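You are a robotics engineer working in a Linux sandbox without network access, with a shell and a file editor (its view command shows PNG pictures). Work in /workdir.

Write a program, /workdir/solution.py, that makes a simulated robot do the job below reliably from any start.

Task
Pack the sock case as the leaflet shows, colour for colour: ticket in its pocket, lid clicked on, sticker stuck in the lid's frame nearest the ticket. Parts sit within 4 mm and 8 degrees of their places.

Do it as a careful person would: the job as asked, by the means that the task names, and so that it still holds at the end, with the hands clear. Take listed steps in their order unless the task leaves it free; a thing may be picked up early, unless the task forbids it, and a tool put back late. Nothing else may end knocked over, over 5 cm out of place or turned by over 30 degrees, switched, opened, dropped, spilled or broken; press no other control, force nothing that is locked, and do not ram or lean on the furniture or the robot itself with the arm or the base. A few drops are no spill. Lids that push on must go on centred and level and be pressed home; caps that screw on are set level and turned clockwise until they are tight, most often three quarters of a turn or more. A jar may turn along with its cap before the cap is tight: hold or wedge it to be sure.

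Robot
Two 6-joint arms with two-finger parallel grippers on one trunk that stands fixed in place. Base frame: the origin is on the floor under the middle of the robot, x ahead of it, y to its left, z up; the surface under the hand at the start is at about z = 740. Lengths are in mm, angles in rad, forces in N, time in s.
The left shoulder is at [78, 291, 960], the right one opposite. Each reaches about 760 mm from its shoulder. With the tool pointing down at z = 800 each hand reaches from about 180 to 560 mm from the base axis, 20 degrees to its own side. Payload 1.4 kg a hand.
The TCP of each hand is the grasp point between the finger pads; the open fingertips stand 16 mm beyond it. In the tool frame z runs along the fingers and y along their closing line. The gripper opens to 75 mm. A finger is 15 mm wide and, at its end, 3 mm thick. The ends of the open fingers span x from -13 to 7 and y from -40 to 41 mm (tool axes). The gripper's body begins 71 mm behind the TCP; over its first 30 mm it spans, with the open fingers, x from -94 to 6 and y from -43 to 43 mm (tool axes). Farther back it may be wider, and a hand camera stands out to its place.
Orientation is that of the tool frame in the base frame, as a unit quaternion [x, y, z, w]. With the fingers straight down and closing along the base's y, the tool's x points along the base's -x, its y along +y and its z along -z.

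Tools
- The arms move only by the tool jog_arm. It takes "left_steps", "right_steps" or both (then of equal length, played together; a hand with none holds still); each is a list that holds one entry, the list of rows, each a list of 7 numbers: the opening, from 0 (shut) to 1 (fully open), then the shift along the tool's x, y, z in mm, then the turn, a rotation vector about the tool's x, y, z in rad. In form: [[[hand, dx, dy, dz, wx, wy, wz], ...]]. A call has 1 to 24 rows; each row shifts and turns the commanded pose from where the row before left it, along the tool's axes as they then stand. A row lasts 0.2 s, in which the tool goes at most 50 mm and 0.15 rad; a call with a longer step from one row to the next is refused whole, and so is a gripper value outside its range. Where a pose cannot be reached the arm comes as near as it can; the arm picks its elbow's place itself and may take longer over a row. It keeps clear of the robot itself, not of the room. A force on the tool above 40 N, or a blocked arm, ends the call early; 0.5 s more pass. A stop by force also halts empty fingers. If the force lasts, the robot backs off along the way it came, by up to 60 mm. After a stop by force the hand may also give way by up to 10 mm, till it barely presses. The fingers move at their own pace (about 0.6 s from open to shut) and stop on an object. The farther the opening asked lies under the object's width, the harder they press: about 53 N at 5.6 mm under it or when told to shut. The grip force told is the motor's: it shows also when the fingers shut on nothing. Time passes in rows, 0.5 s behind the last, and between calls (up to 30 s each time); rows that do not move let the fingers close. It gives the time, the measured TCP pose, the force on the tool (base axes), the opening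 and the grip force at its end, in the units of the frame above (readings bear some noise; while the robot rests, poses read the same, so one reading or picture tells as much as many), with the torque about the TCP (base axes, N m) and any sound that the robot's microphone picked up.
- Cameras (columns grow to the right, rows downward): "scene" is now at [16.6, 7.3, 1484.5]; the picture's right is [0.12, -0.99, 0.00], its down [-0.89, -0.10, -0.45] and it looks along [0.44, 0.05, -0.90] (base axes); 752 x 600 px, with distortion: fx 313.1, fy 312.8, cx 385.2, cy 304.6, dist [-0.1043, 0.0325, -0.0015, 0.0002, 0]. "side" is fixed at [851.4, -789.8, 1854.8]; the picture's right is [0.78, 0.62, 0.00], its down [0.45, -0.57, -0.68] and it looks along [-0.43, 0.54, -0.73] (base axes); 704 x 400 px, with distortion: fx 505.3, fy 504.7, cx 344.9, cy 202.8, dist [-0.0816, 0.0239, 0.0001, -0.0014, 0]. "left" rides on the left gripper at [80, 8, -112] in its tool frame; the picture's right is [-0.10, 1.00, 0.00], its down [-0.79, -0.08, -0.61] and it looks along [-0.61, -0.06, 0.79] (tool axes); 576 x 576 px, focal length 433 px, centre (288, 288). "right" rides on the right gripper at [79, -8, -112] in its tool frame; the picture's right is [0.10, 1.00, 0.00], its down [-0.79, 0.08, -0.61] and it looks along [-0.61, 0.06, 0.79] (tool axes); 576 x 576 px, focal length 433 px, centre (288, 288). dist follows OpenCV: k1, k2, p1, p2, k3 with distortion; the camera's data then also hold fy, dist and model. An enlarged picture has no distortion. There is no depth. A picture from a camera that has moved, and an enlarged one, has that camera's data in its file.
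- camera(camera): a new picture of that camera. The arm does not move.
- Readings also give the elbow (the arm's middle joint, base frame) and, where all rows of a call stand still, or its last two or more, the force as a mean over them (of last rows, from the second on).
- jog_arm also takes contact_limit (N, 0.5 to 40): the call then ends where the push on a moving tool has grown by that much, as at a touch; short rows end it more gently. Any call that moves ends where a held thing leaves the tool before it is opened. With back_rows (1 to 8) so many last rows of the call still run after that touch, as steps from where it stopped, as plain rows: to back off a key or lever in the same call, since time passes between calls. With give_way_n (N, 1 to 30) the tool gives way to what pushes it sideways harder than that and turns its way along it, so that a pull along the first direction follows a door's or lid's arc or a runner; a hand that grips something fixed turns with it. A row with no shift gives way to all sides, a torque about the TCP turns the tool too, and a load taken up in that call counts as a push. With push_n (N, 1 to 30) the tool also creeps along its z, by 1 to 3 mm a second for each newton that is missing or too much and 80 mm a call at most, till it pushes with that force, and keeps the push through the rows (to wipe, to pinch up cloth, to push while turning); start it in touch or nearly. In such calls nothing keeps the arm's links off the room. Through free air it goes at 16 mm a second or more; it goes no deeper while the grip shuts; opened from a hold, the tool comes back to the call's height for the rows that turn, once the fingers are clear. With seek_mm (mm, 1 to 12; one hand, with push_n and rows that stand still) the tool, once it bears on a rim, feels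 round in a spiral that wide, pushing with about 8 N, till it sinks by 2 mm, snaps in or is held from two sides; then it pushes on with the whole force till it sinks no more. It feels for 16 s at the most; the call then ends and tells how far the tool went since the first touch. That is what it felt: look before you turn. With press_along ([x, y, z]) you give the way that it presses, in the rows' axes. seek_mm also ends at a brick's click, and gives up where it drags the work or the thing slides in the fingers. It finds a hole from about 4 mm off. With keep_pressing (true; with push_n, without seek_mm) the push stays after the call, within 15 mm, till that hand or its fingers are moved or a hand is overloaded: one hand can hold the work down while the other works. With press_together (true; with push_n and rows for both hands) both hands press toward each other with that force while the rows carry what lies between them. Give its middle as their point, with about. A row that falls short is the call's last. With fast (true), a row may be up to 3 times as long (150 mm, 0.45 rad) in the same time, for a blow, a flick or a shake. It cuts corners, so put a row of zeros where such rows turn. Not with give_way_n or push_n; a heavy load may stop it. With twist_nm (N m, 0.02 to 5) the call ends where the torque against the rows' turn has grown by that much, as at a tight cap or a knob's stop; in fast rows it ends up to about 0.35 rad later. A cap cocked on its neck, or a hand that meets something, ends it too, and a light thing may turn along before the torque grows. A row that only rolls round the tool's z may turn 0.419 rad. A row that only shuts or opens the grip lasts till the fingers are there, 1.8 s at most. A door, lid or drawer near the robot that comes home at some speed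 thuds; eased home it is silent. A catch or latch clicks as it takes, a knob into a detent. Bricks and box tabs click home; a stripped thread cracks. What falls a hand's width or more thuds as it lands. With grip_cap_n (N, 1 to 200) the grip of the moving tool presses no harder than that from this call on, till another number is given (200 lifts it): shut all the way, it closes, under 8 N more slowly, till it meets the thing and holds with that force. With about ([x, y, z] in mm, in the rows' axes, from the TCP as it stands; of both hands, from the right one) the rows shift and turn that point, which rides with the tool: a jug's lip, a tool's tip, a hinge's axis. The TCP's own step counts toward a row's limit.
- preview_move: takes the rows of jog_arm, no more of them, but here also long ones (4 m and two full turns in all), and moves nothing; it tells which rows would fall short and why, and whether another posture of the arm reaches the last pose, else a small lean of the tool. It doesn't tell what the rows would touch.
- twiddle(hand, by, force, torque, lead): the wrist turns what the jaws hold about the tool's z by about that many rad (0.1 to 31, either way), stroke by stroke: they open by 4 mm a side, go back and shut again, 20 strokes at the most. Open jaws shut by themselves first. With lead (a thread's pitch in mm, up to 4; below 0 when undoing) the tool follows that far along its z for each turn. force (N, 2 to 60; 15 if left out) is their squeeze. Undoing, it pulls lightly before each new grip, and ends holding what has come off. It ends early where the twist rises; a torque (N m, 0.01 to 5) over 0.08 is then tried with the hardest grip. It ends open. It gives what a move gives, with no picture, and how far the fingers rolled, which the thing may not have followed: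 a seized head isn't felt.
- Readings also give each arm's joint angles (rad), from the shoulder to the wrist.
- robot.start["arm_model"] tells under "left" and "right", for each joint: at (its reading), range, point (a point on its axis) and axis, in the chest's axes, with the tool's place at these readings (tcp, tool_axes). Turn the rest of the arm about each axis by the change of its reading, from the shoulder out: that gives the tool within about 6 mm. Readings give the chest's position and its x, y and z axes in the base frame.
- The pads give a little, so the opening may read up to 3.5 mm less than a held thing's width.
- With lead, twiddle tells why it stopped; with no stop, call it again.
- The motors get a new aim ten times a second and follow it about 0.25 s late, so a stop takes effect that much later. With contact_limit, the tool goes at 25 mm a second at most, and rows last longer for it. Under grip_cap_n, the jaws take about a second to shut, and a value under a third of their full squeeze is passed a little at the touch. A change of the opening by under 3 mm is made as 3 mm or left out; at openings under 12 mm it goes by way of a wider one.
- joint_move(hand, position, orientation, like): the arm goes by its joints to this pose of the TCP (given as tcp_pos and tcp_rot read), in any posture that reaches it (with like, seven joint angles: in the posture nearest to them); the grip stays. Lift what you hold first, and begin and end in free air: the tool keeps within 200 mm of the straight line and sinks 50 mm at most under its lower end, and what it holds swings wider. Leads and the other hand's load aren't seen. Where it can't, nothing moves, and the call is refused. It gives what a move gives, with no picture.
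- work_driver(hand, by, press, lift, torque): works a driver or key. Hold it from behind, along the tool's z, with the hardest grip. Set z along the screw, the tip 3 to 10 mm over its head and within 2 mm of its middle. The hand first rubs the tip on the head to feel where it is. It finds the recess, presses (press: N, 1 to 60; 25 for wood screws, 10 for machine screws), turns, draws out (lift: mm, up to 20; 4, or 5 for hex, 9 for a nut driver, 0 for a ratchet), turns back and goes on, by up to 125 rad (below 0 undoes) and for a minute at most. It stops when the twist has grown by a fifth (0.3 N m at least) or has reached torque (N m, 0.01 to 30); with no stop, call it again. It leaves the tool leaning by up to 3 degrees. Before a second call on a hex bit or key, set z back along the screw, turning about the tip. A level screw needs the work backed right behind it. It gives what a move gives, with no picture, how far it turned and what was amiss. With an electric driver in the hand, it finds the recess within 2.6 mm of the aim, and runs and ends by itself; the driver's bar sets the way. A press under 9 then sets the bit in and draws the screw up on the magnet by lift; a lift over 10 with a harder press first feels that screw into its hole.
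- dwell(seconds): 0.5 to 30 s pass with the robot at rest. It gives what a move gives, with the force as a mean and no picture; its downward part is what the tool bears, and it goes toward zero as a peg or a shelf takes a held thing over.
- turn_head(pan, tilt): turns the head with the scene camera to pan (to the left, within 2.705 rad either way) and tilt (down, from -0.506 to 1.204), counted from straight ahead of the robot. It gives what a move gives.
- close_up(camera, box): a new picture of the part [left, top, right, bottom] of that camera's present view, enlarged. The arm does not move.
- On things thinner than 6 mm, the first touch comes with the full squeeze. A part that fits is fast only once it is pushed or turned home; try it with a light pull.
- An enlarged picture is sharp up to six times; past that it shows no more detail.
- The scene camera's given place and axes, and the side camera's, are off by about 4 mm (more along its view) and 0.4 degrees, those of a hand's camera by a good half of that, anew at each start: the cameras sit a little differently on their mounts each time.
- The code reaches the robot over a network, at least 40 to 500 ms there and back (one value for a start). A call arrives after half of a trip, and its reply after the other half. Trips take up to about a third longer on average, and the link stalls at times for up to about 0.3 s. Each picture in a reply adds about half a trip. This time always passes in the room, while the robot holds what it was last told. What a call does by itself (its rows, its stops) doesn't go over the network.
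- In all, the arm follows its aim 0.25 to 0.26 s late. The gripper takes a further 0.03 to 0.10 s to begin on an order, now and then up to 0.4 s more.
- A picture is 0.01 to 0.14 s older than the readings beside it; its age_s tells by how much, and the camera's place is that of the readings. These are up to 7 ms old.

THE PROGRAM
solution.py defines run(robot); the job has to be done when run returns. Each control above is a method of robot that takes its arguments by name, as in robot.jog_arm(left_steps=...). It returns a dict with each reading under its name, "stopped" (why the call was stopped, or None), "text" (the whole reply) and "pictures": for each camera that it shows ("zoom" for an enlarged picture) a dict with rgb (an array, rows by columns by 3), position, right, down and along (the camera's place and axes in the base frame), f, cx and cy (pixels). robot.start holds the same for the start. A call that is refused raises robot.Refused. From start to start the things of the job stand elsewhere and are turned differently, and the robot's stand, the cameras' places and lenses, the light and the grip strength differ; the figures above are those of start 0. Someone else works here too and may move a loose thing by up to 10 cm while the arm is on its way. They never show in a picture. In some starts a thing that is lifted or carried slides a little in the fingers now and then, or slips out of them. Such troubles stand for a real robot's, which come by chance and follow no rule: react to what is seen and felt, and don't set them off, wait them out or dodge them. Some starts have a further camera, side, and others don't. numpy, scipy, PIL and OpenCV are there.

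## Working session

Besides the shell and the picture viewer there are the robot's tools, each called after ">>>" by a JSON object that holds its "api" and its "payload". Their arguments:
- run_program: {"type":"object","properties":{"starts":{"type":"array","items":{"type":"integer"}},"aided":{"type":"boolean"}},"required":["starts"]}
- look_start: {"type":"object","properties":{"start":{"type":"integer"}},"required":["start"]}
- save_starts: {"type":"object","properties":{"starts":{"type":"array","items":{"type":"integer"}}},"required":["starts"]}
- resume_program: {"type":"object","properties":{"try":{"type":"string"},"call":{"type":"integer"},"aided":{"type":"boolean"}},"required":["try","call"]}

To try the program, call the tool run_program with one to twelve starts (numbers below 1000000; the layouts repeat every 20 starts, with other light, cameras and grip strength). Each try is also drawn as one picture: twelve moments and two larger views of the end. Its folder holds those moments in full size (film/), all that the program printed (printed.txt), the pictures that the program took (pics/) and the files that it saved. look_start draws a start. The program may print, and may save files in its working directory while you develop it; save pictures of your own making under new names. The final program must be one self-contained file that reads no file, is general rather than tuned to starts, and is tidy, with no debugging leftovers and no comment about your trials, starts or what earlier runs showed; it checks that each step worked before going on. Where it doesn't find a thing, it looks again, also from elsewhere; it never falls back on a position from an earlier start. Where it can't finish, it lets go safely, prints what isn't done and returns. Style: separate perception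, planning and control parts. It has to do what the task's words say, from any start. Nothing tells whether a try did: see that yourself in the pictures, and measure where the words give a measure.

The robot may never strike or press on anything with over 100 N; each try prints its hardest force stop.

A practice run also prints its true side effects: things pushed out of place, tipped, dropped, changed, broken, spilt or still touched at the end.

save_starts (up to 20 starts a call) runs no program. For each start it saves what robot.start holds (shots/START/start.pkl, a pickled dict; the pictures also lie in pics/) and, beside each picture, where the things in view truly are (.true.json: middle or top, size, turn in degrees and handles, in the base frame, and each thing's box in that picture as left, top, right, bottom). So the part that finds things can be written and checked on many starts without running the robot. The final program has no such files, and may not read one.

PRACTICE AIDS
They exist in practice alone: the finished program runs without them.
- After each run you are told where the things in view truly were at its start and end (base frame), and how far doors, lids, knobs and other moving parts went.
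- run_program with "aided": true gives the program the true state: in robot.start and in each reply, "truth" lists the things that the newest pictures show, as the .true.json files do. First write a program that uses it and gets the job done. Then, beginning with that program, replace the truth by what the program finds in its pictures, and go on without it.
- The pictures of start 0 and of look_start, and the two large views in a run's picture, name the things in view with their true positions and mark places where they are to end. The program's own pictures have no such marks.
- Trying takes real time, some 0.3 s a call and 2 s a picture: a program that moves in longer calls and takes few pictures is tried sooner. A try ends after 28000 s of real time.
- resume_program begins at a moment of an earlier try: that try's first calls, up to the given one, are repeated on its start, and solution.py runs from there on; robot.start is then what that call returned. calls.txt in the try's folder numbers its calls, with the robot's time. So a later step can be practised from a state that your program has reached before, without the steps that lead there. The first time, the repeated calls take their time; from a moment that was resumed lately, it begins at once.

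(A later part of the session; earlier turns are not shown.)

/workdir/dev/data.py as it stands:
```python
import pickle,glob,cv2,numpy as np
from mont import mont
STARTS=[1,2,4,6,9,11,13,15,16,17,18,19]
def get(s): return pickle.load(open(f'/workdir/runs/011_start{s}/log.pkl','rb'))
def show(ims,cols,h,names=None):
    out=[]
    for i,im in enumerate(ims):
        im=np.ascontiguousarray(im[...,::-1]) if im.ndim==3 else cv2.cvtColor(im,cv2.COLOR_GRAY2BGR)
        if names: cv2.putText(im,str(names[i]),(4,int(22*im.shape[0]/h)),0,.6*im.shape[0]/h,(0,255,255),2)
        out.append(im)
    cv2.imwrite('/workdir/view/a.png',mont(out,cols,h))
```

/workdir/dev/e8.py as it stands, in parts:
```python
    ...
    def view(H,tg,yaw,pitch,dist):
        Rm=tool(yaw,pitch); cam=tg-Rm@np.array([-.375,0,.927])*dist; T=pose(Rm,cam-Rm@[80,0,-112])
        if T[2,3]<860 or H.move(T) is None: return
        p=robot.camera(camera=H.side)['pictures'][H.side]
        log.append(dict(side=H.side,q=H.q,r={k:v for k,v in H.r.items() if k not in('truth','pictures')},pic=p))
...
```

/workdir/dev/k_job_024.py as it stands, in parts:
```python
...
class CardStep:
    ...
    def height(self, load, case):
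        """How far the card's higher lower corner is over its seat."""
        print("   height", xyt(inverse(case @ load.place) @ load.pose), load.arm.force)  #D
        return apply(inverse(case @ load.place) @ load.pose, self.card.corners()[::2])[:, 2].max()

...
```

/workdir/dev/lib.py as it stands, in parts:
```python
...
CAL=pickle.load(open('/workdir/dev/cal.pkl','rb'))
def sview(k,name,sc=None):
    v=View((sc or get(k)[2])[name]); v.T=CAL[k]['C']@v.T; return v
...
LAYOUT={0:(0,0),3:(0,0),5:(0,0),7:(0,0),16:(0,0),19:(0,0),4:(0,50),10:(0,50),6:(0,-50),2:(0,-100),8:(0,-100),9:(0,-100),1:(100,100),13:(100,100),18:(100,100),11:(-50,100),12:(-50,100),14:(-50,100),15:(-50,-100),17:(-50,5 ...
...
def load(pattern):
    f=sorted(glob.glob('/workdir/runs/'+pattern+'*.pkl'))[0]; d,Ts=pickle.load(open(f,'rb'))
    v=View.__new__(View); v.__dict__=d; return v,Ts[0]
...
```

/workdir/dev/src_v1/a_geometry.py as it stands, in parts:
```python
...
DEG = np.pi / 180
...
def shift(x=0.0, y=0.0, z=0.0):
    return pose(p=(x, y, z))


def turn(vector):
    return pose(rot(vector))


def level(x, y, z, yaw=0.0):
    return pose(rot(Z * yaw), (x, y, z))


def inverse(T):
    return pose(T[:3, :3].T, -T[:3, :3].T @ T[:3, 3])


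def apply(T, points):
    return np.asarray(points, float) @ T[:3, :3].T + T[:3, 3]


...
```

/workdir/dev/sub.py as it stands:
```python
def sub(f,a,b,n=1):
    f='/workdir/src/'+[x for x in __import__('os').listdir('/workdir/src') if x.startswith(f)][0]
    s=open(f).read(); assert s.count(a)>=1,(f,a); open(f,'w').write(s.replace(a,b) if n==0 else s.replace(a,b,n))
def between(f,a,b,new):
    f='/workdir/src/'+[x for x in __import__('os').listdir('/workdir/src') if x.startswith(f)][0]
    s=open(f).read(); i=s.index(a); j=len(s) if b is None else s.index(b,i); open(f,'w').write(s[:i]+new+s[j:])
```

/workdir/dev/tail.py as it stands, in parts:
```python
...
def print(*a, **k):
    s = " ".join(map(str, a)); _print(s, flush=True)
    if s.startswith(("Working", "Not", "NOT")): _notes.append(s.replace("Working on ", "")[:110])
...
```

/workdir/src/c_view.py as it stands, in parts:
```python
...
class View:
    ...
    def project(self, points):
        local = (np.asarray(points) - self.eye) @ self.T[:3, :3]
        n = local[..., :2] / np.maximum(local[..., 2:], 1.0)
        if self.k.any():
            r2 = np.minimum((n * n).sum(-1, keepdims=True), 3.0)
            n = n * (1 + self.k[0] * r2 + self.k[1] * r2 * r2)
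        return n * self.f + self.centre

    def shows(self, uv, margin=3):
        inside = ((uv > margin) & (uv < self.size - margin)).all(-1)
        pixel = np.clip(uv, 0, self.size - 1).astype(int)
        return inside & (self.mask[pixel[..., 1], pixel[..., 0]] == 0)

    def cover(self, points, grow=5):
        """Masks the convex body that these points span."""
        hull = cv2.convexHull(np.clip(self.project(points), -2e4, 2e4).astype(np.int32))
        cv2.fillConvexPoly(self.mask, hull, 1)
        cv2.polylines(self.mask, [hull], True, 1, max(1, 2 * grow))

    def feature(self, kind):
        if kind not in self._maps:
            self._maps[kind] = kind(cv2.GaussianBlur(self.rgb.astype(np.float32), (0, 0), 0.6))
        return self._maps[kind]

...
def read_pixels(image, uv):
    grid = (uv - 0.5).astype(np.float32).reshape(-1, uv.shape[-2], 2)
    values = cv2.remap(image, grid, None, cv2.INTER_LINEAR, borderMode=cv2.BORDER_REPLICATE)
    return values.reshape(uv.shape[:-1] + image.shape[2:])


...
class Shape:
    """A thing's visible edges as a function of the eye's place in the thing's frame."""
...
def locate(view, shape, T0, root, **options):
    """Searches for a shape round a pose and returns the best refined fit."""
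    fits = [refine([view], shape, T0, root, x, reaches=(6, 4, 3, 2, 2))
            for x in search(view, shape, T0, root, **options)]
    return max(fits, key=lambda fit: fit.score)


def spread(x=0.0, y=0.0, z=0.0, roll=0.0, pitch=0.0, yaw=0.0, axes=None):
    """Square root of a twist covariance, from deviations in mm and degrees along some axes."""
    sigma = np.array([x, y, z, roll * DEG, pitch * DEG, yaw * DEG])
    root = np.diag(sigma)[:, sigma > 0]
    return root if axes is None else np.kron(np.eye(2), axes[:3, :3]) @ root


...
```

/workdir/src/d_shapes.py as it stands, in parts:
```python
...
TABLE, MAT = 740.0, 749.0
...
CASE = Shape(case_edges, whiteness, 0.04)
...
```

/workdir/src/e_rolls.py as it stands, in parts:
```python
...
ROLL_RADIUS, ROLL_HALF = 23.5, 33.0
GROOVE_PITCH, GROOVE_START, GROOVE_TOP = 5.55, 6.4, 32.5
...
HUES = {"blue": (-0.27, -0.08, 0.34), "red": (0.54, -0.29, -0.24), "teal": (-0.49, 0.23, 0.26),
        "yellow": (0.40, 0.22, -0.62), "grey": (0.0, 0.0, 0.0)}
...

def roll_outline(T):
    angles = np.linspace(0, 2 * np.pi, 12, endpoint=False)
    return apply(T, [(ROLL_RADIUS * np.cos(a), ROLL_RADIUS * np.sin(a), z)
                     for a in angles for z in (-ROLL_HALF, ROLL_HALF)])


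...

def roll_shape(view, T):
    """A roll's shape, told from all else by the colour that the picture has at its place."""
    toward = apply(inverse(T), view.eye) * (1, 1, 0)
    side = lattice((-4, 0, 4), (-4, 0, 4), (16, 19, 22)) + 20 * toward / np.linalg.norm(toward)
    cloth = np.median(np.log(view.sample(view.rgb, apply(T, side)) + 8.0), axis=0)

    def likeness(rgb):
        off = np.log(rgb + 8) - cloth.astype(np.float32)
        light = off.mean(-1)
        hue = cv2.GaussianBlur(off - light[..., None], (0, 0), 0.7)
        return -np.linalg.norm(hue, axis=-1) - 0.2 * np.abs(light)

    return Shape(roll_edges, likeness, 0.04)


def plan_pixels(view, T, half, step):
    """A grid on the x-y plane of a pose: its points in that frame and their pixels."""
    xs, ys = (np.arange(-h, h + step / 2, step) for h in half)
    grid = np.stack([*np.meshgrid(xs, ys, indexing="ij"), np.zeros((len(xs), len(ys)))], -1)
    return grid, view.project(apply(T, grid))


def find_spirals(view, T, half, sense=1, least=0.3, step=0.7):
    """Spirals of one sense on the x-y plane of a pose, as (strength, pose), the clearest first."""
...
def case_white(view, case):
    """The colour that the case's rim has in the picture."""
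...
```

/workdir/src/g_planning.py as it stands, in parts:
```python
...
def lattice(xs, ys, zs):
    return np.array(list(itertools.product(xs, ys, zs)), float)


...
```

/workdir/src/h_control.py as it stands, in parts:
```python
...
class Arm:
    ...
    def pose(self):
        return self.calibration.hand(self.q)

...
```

```bash
cd /workdir/dev; cat > e1.py <<'EOF'
from sub import *
sub('e_','''def roll_outline(T):
    angles = np.linspace(0, 2 * np.pi, 12, endpoint=False)
    return apply(T, [(ROLL_RADIUS * np.cos(a), ROLL_RADIUS * np.sin(a), z)
                     for a in angles for z in (-ROLL_HALF, ROLL_HALF)])
''','''def lying(middle, yaw):
    """The pose of a roll on its side, its top toward the yaw."""
    return level(*middle, yaw) @ turn(Y * np.pi / 2)


def roll_outline(T, radius=ROLL_RADIUS, half=ROLL_HALF):
    angles = np.linspace(0, 2 * np.pi, 16, endpoint=False)
    return apply(T, [(radius * np.cos(a), radius * np.sin(a), z) for a in angles for z in (-half, half)])
''')
sub('e_','''def roll_shape(view, T):
    """A roll's shape, told from all else by the colour that the picture has at its place."""
    toward = apply(inverse(T), view.eye) * (1, 1, 0)
    side = lattice((-4, 0, 4), (-4, 0, 4), (16, 19, 22)) + 20 * toward / np.linalg.norm(toward)
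''','''def cloth_likeness(view, T, heights=(16, 19, 22)):
    """A feature that is highest for the colour which the picture has on the side of a roll at T."""
    toward = apply(inverse(T), view.eye) * (1, 1, 0)
    side = lattice((-4, 0, 4), (-4, 0, 4), heights) + 20 * toward / np.linalg.norm(toward)
''')
sub('e_','''    return Shape(roll_edges, likeness, 0.04)
''','''    return likeness


def roll_shape(view, T):
    return Shape(roll_edges, cloth_likeness(view, T), 0.04)


def silhouette(view, points, count=60):
    """Pixels spaced evenly round the outline of the convex body that these points span."""
    hull = cv2.convexHull(view.project(points).astype(np.float32))[:, 0]
    ring = np.vstack([hull, hull[:1]])
    way = np.r_[0, np.cumsum(np.linalg.norm(np.diff(ring, axis=0), axis=1))]
    return np.stack([np.interp(np.arange(count) * way[-1] / count, way, side) for side in ring.T], 1)


def fit_lying(view, cloth, middle, yaws, reach):
    """The lying roll near a point whose outline best parts a map of cloth from the rest: (fit, pose)."""
    steps = np.linspace(-reach, reach, 15)
    shifts = lattice(steps, steps, (0,))
    moved = (view.project(middle + shifts) - view.project(middle))[:, None]
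    scores = np.zeros((len(yaws), len(shifts)))
    for k, yaw in enumerate(yaws):
        for weight, *size in ((0.4, 12, 24), (0.6, 19, 30), (-0.6, 26, 37), (-0.4, 32, 43)):
            uv = silhouette(view, roll_outline(lying(middle, yaw), *size)) + moved
            shown = view.shows(uv)
            scores[k] += weight * ((read_pixels(cloth, uv) * shown).sum(1) + 5 * (weight < 0)) / (shown.sum(1) + 5)
    best = np.exp((scores - scores.max()) / 0.01)
    best /= best.sum()
    yaw = np.angle(best.sum(1) @ np.exp(2j * (yaws - yaws.mean()))) / 2 + yaws.mean()
    return scores.max(), lying(middle + best.sum(0) @ shifts, yaw)


def refine_lying(view, T, reach=14.0):
    """Fits a lying roll near a pose by the colour that the picture has there: (fit, pose)."""
    for reach, swing in ((reach, 24), (5, 10)):
        likeness = view.feature(cloth_likeness(view, T, (-20, -16, 16, 20)))
        fit, T = fit_lying(view, np.clip(1.6 + likeness / 0.13, 0, 1), T[:3, 3],
                           np.arctan2(T[1, 2], T[0, 2]) + np.linspace(-swing, swing, 13) * DEG, reach)
    return fit, T


def find_lying(view, T, half, colour, white, ground):
    """Lying rolls of a colour round a pose, as (fit, pose), the best first; ground(point) is a height."""
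    shade = np.log((cv2.GaussianBlur(view.rgb, (0, 0), 1) + 8.0) / (white + 8)).astype(np.float32)
    light = shade.mean(-1)
    hue = np.array(HUES.get(colour, HUES["grey"]), np.float32)
    cloth = np.clip(1.5 - np.linalg.norm(shade - light[..., None] - hue, axis=-1)
                    / (0.09 + 0.3 * np.linalg.norm(hue)), 0, 1)
    if colour not in HUES:
        cloth *= (light > -0.8) == (colour == "white")
    grid, uv = plan_pixels(view, T, half, 4.0)
    filled = cv2.blur(read_pixels(cloth, uv) * view.shows(uv), (11, 11))
    amount = filled - cv2.blur(filled, (31, 31))
    found = []
    for i, j in np.argwhere((amount == ndimage.maximum_filter(amount, 15)) & (amount > 0.2)):
        middle = apply(T, grid[i, j])
        middle[2] = ground(middle) + ROLL_RADIUS
        fit, rough = fit_lying(view, cloth, middle, np.arange(0, 180, 12) * DEG, 28)
        if fit > 0.3:
            found.append(refine_lying(view, rough, 8))
    return sorted(found, key=lambda roll: -roll[0])


def top_evidence(view, T):
    """Above zero if the groove in a lying roll's end shows that its top lies as in the pose."""
    facing = np.sign(apply(inverse(T), view.eye)[2])
    end = T @ turn(X * np.pi * (facing < 0)) @ shift(z=GROOVE_TOP)
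    plain, mirrored = (max([strength for strength, _ in find_spirals(view, end, (7, 7), sense, 0.0)], default=0)
                       for sense in (1, -1))
    return facing * (plain - mirrored)
''')
EOF
python3 e1.py; cat > t23.py <<'EOF'
from lib import *
ims=[]
for k in STARTS:
    v=sview(k,'rolls'); c=sview(k,'case'); case=CAL[k].get('case') if 'case' in CAL[k] else None
    dx,dy=LAYOUT[k]
    if case is None: case=locate(c,CASE,level(457+dx,-10+dy,MAT),spread(6,6,yaw=2)).T
    white=case_white(c,case)
    tops=level(*case[:2,3],MAT+ROLL_HALF+GROOVE_TOP)@shift(-50,200)
    st=[top@shift(z=-GROOVE_TOP) for _,top in find_spirals(v,tops,(330,420),least=.36)]
    for T in st: v.cover(roll_outline(T),2)
    v.cover(apply(case,lattice((-112,96),(-125,125),(0,52))))
    ground=lambda p: MAT if apply(inverse(case),p)[0]<108 else TABLE
    for colour in ('white','yellow','black','red','blue','teal'):
        t=time.time(); f=find_lying(v,case@shift(-50,200,20),(330,420),colour,white,ground)
        if f: print(k,len(st),colour,[(round(float(a),2),T[:3,3].round(),round(np.degrees(np.arctan2(T[1,2],T[0,2]))),round(float(top_evidence(v,T)),2)) for a,T in f],round(time.time()-t,1))
        for a,T in f:
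            im=v.rgb.copy(); s=silhouette(v,roll_outline(T)); 
            for u in s: cv2.circle(im,tuple(int(x) for x in u),1,(0,255,0),-1)
            u=v.project(T[:3,3]).astype(int); im=np.pad(im,((70,70),(70,70),(0,0))); ims.append((im[u[1]:u[1]+140,u[0]:u[0]+140],'%d %s'%(k,colour)))
show([i for i,_ in ims],6,240,[n for _,n in ims])
EOF
python3 t23.py
```

```text
1 12 white [(0.72, array([376., 100., 772.]), 90, -0.0), (0.72, array([376., 100., 772.]), 90, -0.0), (0.72, array([376., 100., 772.]), 90, -0.0), (0.48, array([220., 598., 772.]), 62, -0.0), (0.47, array([220., 598., 772.]), 62, -0.0), (0.47, array([220., 599., 772.]), 62, -0.0), (0.47, array([220., 599., 772.]), 62, -0.0)] 1.2
1 12 black [(0.53, array([469., 650., 772.]), 26, -0.01), (0.49, array([560., 695., 772.]), 24, -0.0)] 0.3
2 12 white [(0.69, array([ 270., -105.,  772.]), 89, 0.02), (0.69, array([ 270., -105.,  772.]), 89, 0.02), (0.42, array([736., -98., 764.]), 174, -0.01), (0.35, array([ 637., -103.,  764.]), 87, -0.0)] 0.7
2 12 black [(0.53, array([160., -52., 772.]), 90, 0.0)] 0.2
4 12 white [(0.74, array([276.,  47., 772.]), 89, -0.0), (0.47, array([678.,  78., 764.]), 8, -0.01), (0.45, array([682.,  78., 764.]), 8, -0.02), (0.43, array([680.,  78., 764.]), 8, -0.0), (0.42, array([155., 462., 772.]), 71, 0.01), (0.41, array([216., 597., 772.]), 63, 0.01), (0.37, array([646.,  60., 764.]), 98, 0.01), (0.36, array([646.,  61., 764.]), 98, 0.0), (0.36, array([646.,  62., 764.]), 98, -0.0)] 1.5
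4 12 black [(0.54, array([165., 376., 772.]), 90, 0.04), (0.53, array([477., 668., 772.]), 23, -0.01)] 0.4
6 12 white [(0.66, array([271., -51., 772.]), 90, 0.01), (0.66, array([271., -51., 772.]), 90, 0.01), (0.65, array([271., -50., 772.]), 90, 0.01), (0.65, array([271., -51., 772.]), 90, -0.01), (0.48, array([710.,  -8., 764.]), 3, 0.02), (0.39, array([687., -62., 764.]), 173, 0.01), (0.24, array([603., -27., 764.]), 60, -0.0)] 1.2
6 12 black [(0.58, array([159.,   2., 772.]), 90, 0.0)] 0.2
9 11 white [(0.66, array([ 267., -104.,  772.]), 88, 0.01)] 0.2
9 11 yellow [(0.29, array([616., 238., 764.]), 11, 0.15)] 0.2
9 11 black [(0.53, array([157., -54., 772.]), 90, 0.0)] 0.2
11 12 white [(0.76, array([231., 103., 772.]), 89, 0.01), (0.45, array([ 79., 575., 772.]), 86, 0.01), (0.41, array([146., 441., 772.]), 35, 0.0)] 0.6
11 12 black [(0.5, array([587., 723., 764.]), 23, 0.01), (0.5, array([492., 672., 772.]), 25, 0.01), (0.34, array([156., 392., 772.]), 27, -0.0)] 0.7
13 12 white [(0.64, array([371.,  96., 772.]), 89, -0.0), (0.64, array([371.,  96., 772.]), 89, -0.0), (0.64, array([371.,  96., 772.]), 89, -0.0)] 0.5
13 12 black [(0.53, array([466., 665., 772.]), 28, -0.0), (0.53, array([559., 715., 772.]), 24, -0.01)] 0.3
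15 12 white [(0.76, array([225., -99., 772.]), 90, 0.03), (0.55, array([160., 480., 772.]), 77, -0.0), (0.55, array([160., 480., 772.]), 77, -0.0), (0.55, array([160., 480., 772.]), 77, -0.0), (0.55, array([160., 480., 772.]), 77, -0.0), (0.55, array([160., 480., 772.]), 77, -0.0), (0.55, array([160., 480., 772.]), 77, -0.0), (0.48, array([ 658., -180.,  764.]), 71, -0.01), (0.47, array([678., -94., 764.]), 75, -0.01), (-0.19, array([ 71., -98., 772.]), 143, 0.0), (-0.19, array([ 71., -98., 772.]), 144, 0.0), (-0.19, array([ 68., -99., 772.]), 164, 0.0)] 1.9
16 11 white [(0.66, array([278.,   6., 772.]), 90, -0.0)] 0.2
16 11 yellow [(0.26, array([621., 422., 764.]), -171, -0.0)] 0.2
17 11 white [(0.74, array([221.,  55., 772.]), 89, 0.01), (0.43, array([219., 631., 772.]), 64, -0.01)] 0.4
17 11 yellow [(0.32, array([573., 366., 764.]), 13, -0.05)] 0.2
17 11 black [(0.5, array([458., 682., 772.]), 26, -0.0), (0.4, array([162., 129., 772.]), 91, -0.0), (0.38, array([142., 395., 772.]), 30, 0.01)] 0.5
18 11 white [(0.67, array([721., 516., 764.]), -7, 0.22), (0.65, array([372.,  96., 772.]), 90, -0.0)] 0.3
18 11 black [(0.54, array([460., 661., 772.]), 25, -0.03), (0.53, array([553., 705., 772.]), 20, -0.0)] 0.3
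19 11 white [(0.68, array([271.,   9., 772.]), 89, -0.0), (0.64, array([614., 258., 764.]), 1, 0.23), (0.56, array([168., 511., 772.]), 67, 0.0)] 0.5
19 11 black [(0.41, array([441., 645., 772.]), 29, 0.01)] 0.4Traceback (most recent call last):
  File "/workdir/dev/t23.py", line 20, in <module>
    show([i for i,_ in ims],6,240,[n for _,n in ims])
    ~~~~^^^^^^^^^^^^^^^^^^^^^^^^^^^^^^^^^^^^^^^^^^^^^
  File "/workdir/dev/data.py", line 9, in show
    if names: cv2.putText(im,str(names[i]),(4,int(22*im.shape[0]/h)),0,.6*im.shape[0]/h,(0,255,255),2)
              ~~~~~~~~~~~^^^^^^^^^^^^^^^^^^^^^^^^^^^^^^^^^^^^^^^^^^^^^^^^^^^^^^^^^^^^^^^^^^^^^^^^^^^^^
cv2.error: OpenCV(4.12.0) :-1: error: (-5:Bad argument) in function 'putText'
> Overload resolution failed:
>  - Layout of the output array img is incompatible with cv::Mat
>  - Expected Ptr<cv::UMat> for argument 'img'
```

```bash
cd /workdir/dev; cat > t24.py <<'EOF'
from lib import *
import json
ims=[]
P={9:(618,238),16:(618,422),17:(568,366),18:(718,516),19:(618,260)}
for k,p in P.items():
    v=sview(k,'rolls'); u=v.project(np.array([*p,763.])).astype(int); im=np.pad(v.rgb,((60,60),(60,60),(0,0))); ims.append(im[u[1]:u[1]+120,u[0]:u[0]+120].copy())
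    t=[t for f in glob.glob(f'/workdir/shots/{k}/pics/*scene*.true.json')+glob.glob(f'/workdir/shots/{k}/*scene*.true.json') for t in (lambda j: j['things'] if isinstance(j,dict) else j)(json.load(open(f))) if 'roll' in t['name'] and t.get('tilt',0)>20]
    print(k,v.rgb.shape,[{a:b for a,b in x.items() if a in('name','centre','yaw','tilt','size')} for x in t])
show(ims,5,300,list(P))
EOF
python3 t24.py
```

```text
9 (599, 752, 3) [{'name': 'yellow sock roll', 'centre': [624.0, 239.0, 763.0], 'size': [47.0, 47.0, 66.0], 'yaw': 97.0, 'tilt': 90}]
16 (599, 752, 3) [{'name': 'yellow sock roll', 'centre': [618.0, 422.0, 764.0], 'size': [47.0, 47.0, 66.0], 'yaw': -95.0, 'tilt': 90}]
17 (599, 752, 3) [{'name': 'yellow sock roll', 'centre': [574.0, 357.0, 764.0], 'size': [47.0, 47.0, 66.0], 'yaw': 91.0, 'tilt': 90}]
18 (599, 752, 3) [{'name': 'white rolled face cloth', 'centre': [727.0, 522.0, 764.0], 'size': [47.0, 47.0, 66.0], 'yaw': 83.0, 'tilt': 90}]
19 (599, 752, 3) [{'name': 'white rolled face cloth', 'centre': [618.0, 251.0, 763.0], 'size': [47.0, 47.0, 66.0], 'yaw': -90.0, 'tilt': 90}]
```

View /workdir/view/a.png

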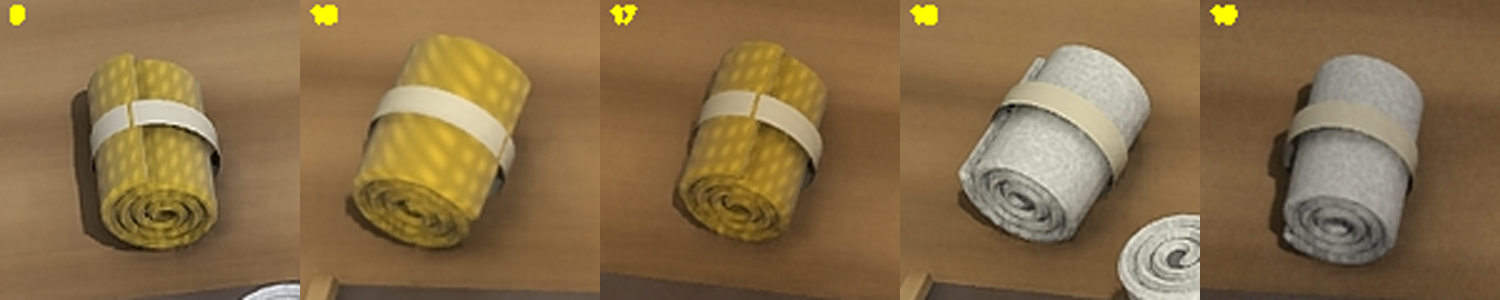

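```bash
cd /workdir; ls; wc -l src/*.py; cat dev/only.py; cat dev/build.sh; cat dev/tail.py
```

```text
__pycache__
dev
pics
runs
shots
solution.py
src
start0
view
    93 src/a_geometry.py
    71 src/b_kinematics.py
   250 src/c_view.py
   179 src/d_shapes.py
   187 src/e_rolls.py
    57 src/f_calibration.py
   216 src/g_planning.py
   307 src/h_control.py
   236 src/j_bench.py
   149 src/k_job.py
   191 src/l_cards.py
   107 src/m_rolls.py
   187 src/n_lid.py
    65 src/o_run.py
  2295 total
ONLY = [0,20,21]
#!/bin/bash
cd /workdir; if [ "$1" = final ]; then cat src/*.py | grep -v '#D$' | cat -s | python3 -c "
import sys,re; s=sys.stdin.read(); s=re.sub(r'\n+(?=(class |def |# ===.*\n# [A-Z]|# ---.*\n# [A-Z]))','\n\n\n',s); print(s.rstrip())" > solution.py; else cat src/*.py > solution.py; [ -n "$1" ] && cat dev/$1 >> solution.py; cat dev/tail.py >> solution.py; fi; python3 -m py_compile solution.py

_run, _print, _notes = run, print, []
def print(*a, **k):
    s = " ".join(map(str, a)); _print(s, flush=True)
    if s.startswith(("Working", "Not", "NOT")): _notes.append(s.replace("Working on ", "")[:110])
def run(robot):
    try: _run(robot)
    finally: _print(" " * 2600 + "\n".join(_notes[:12]))
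```

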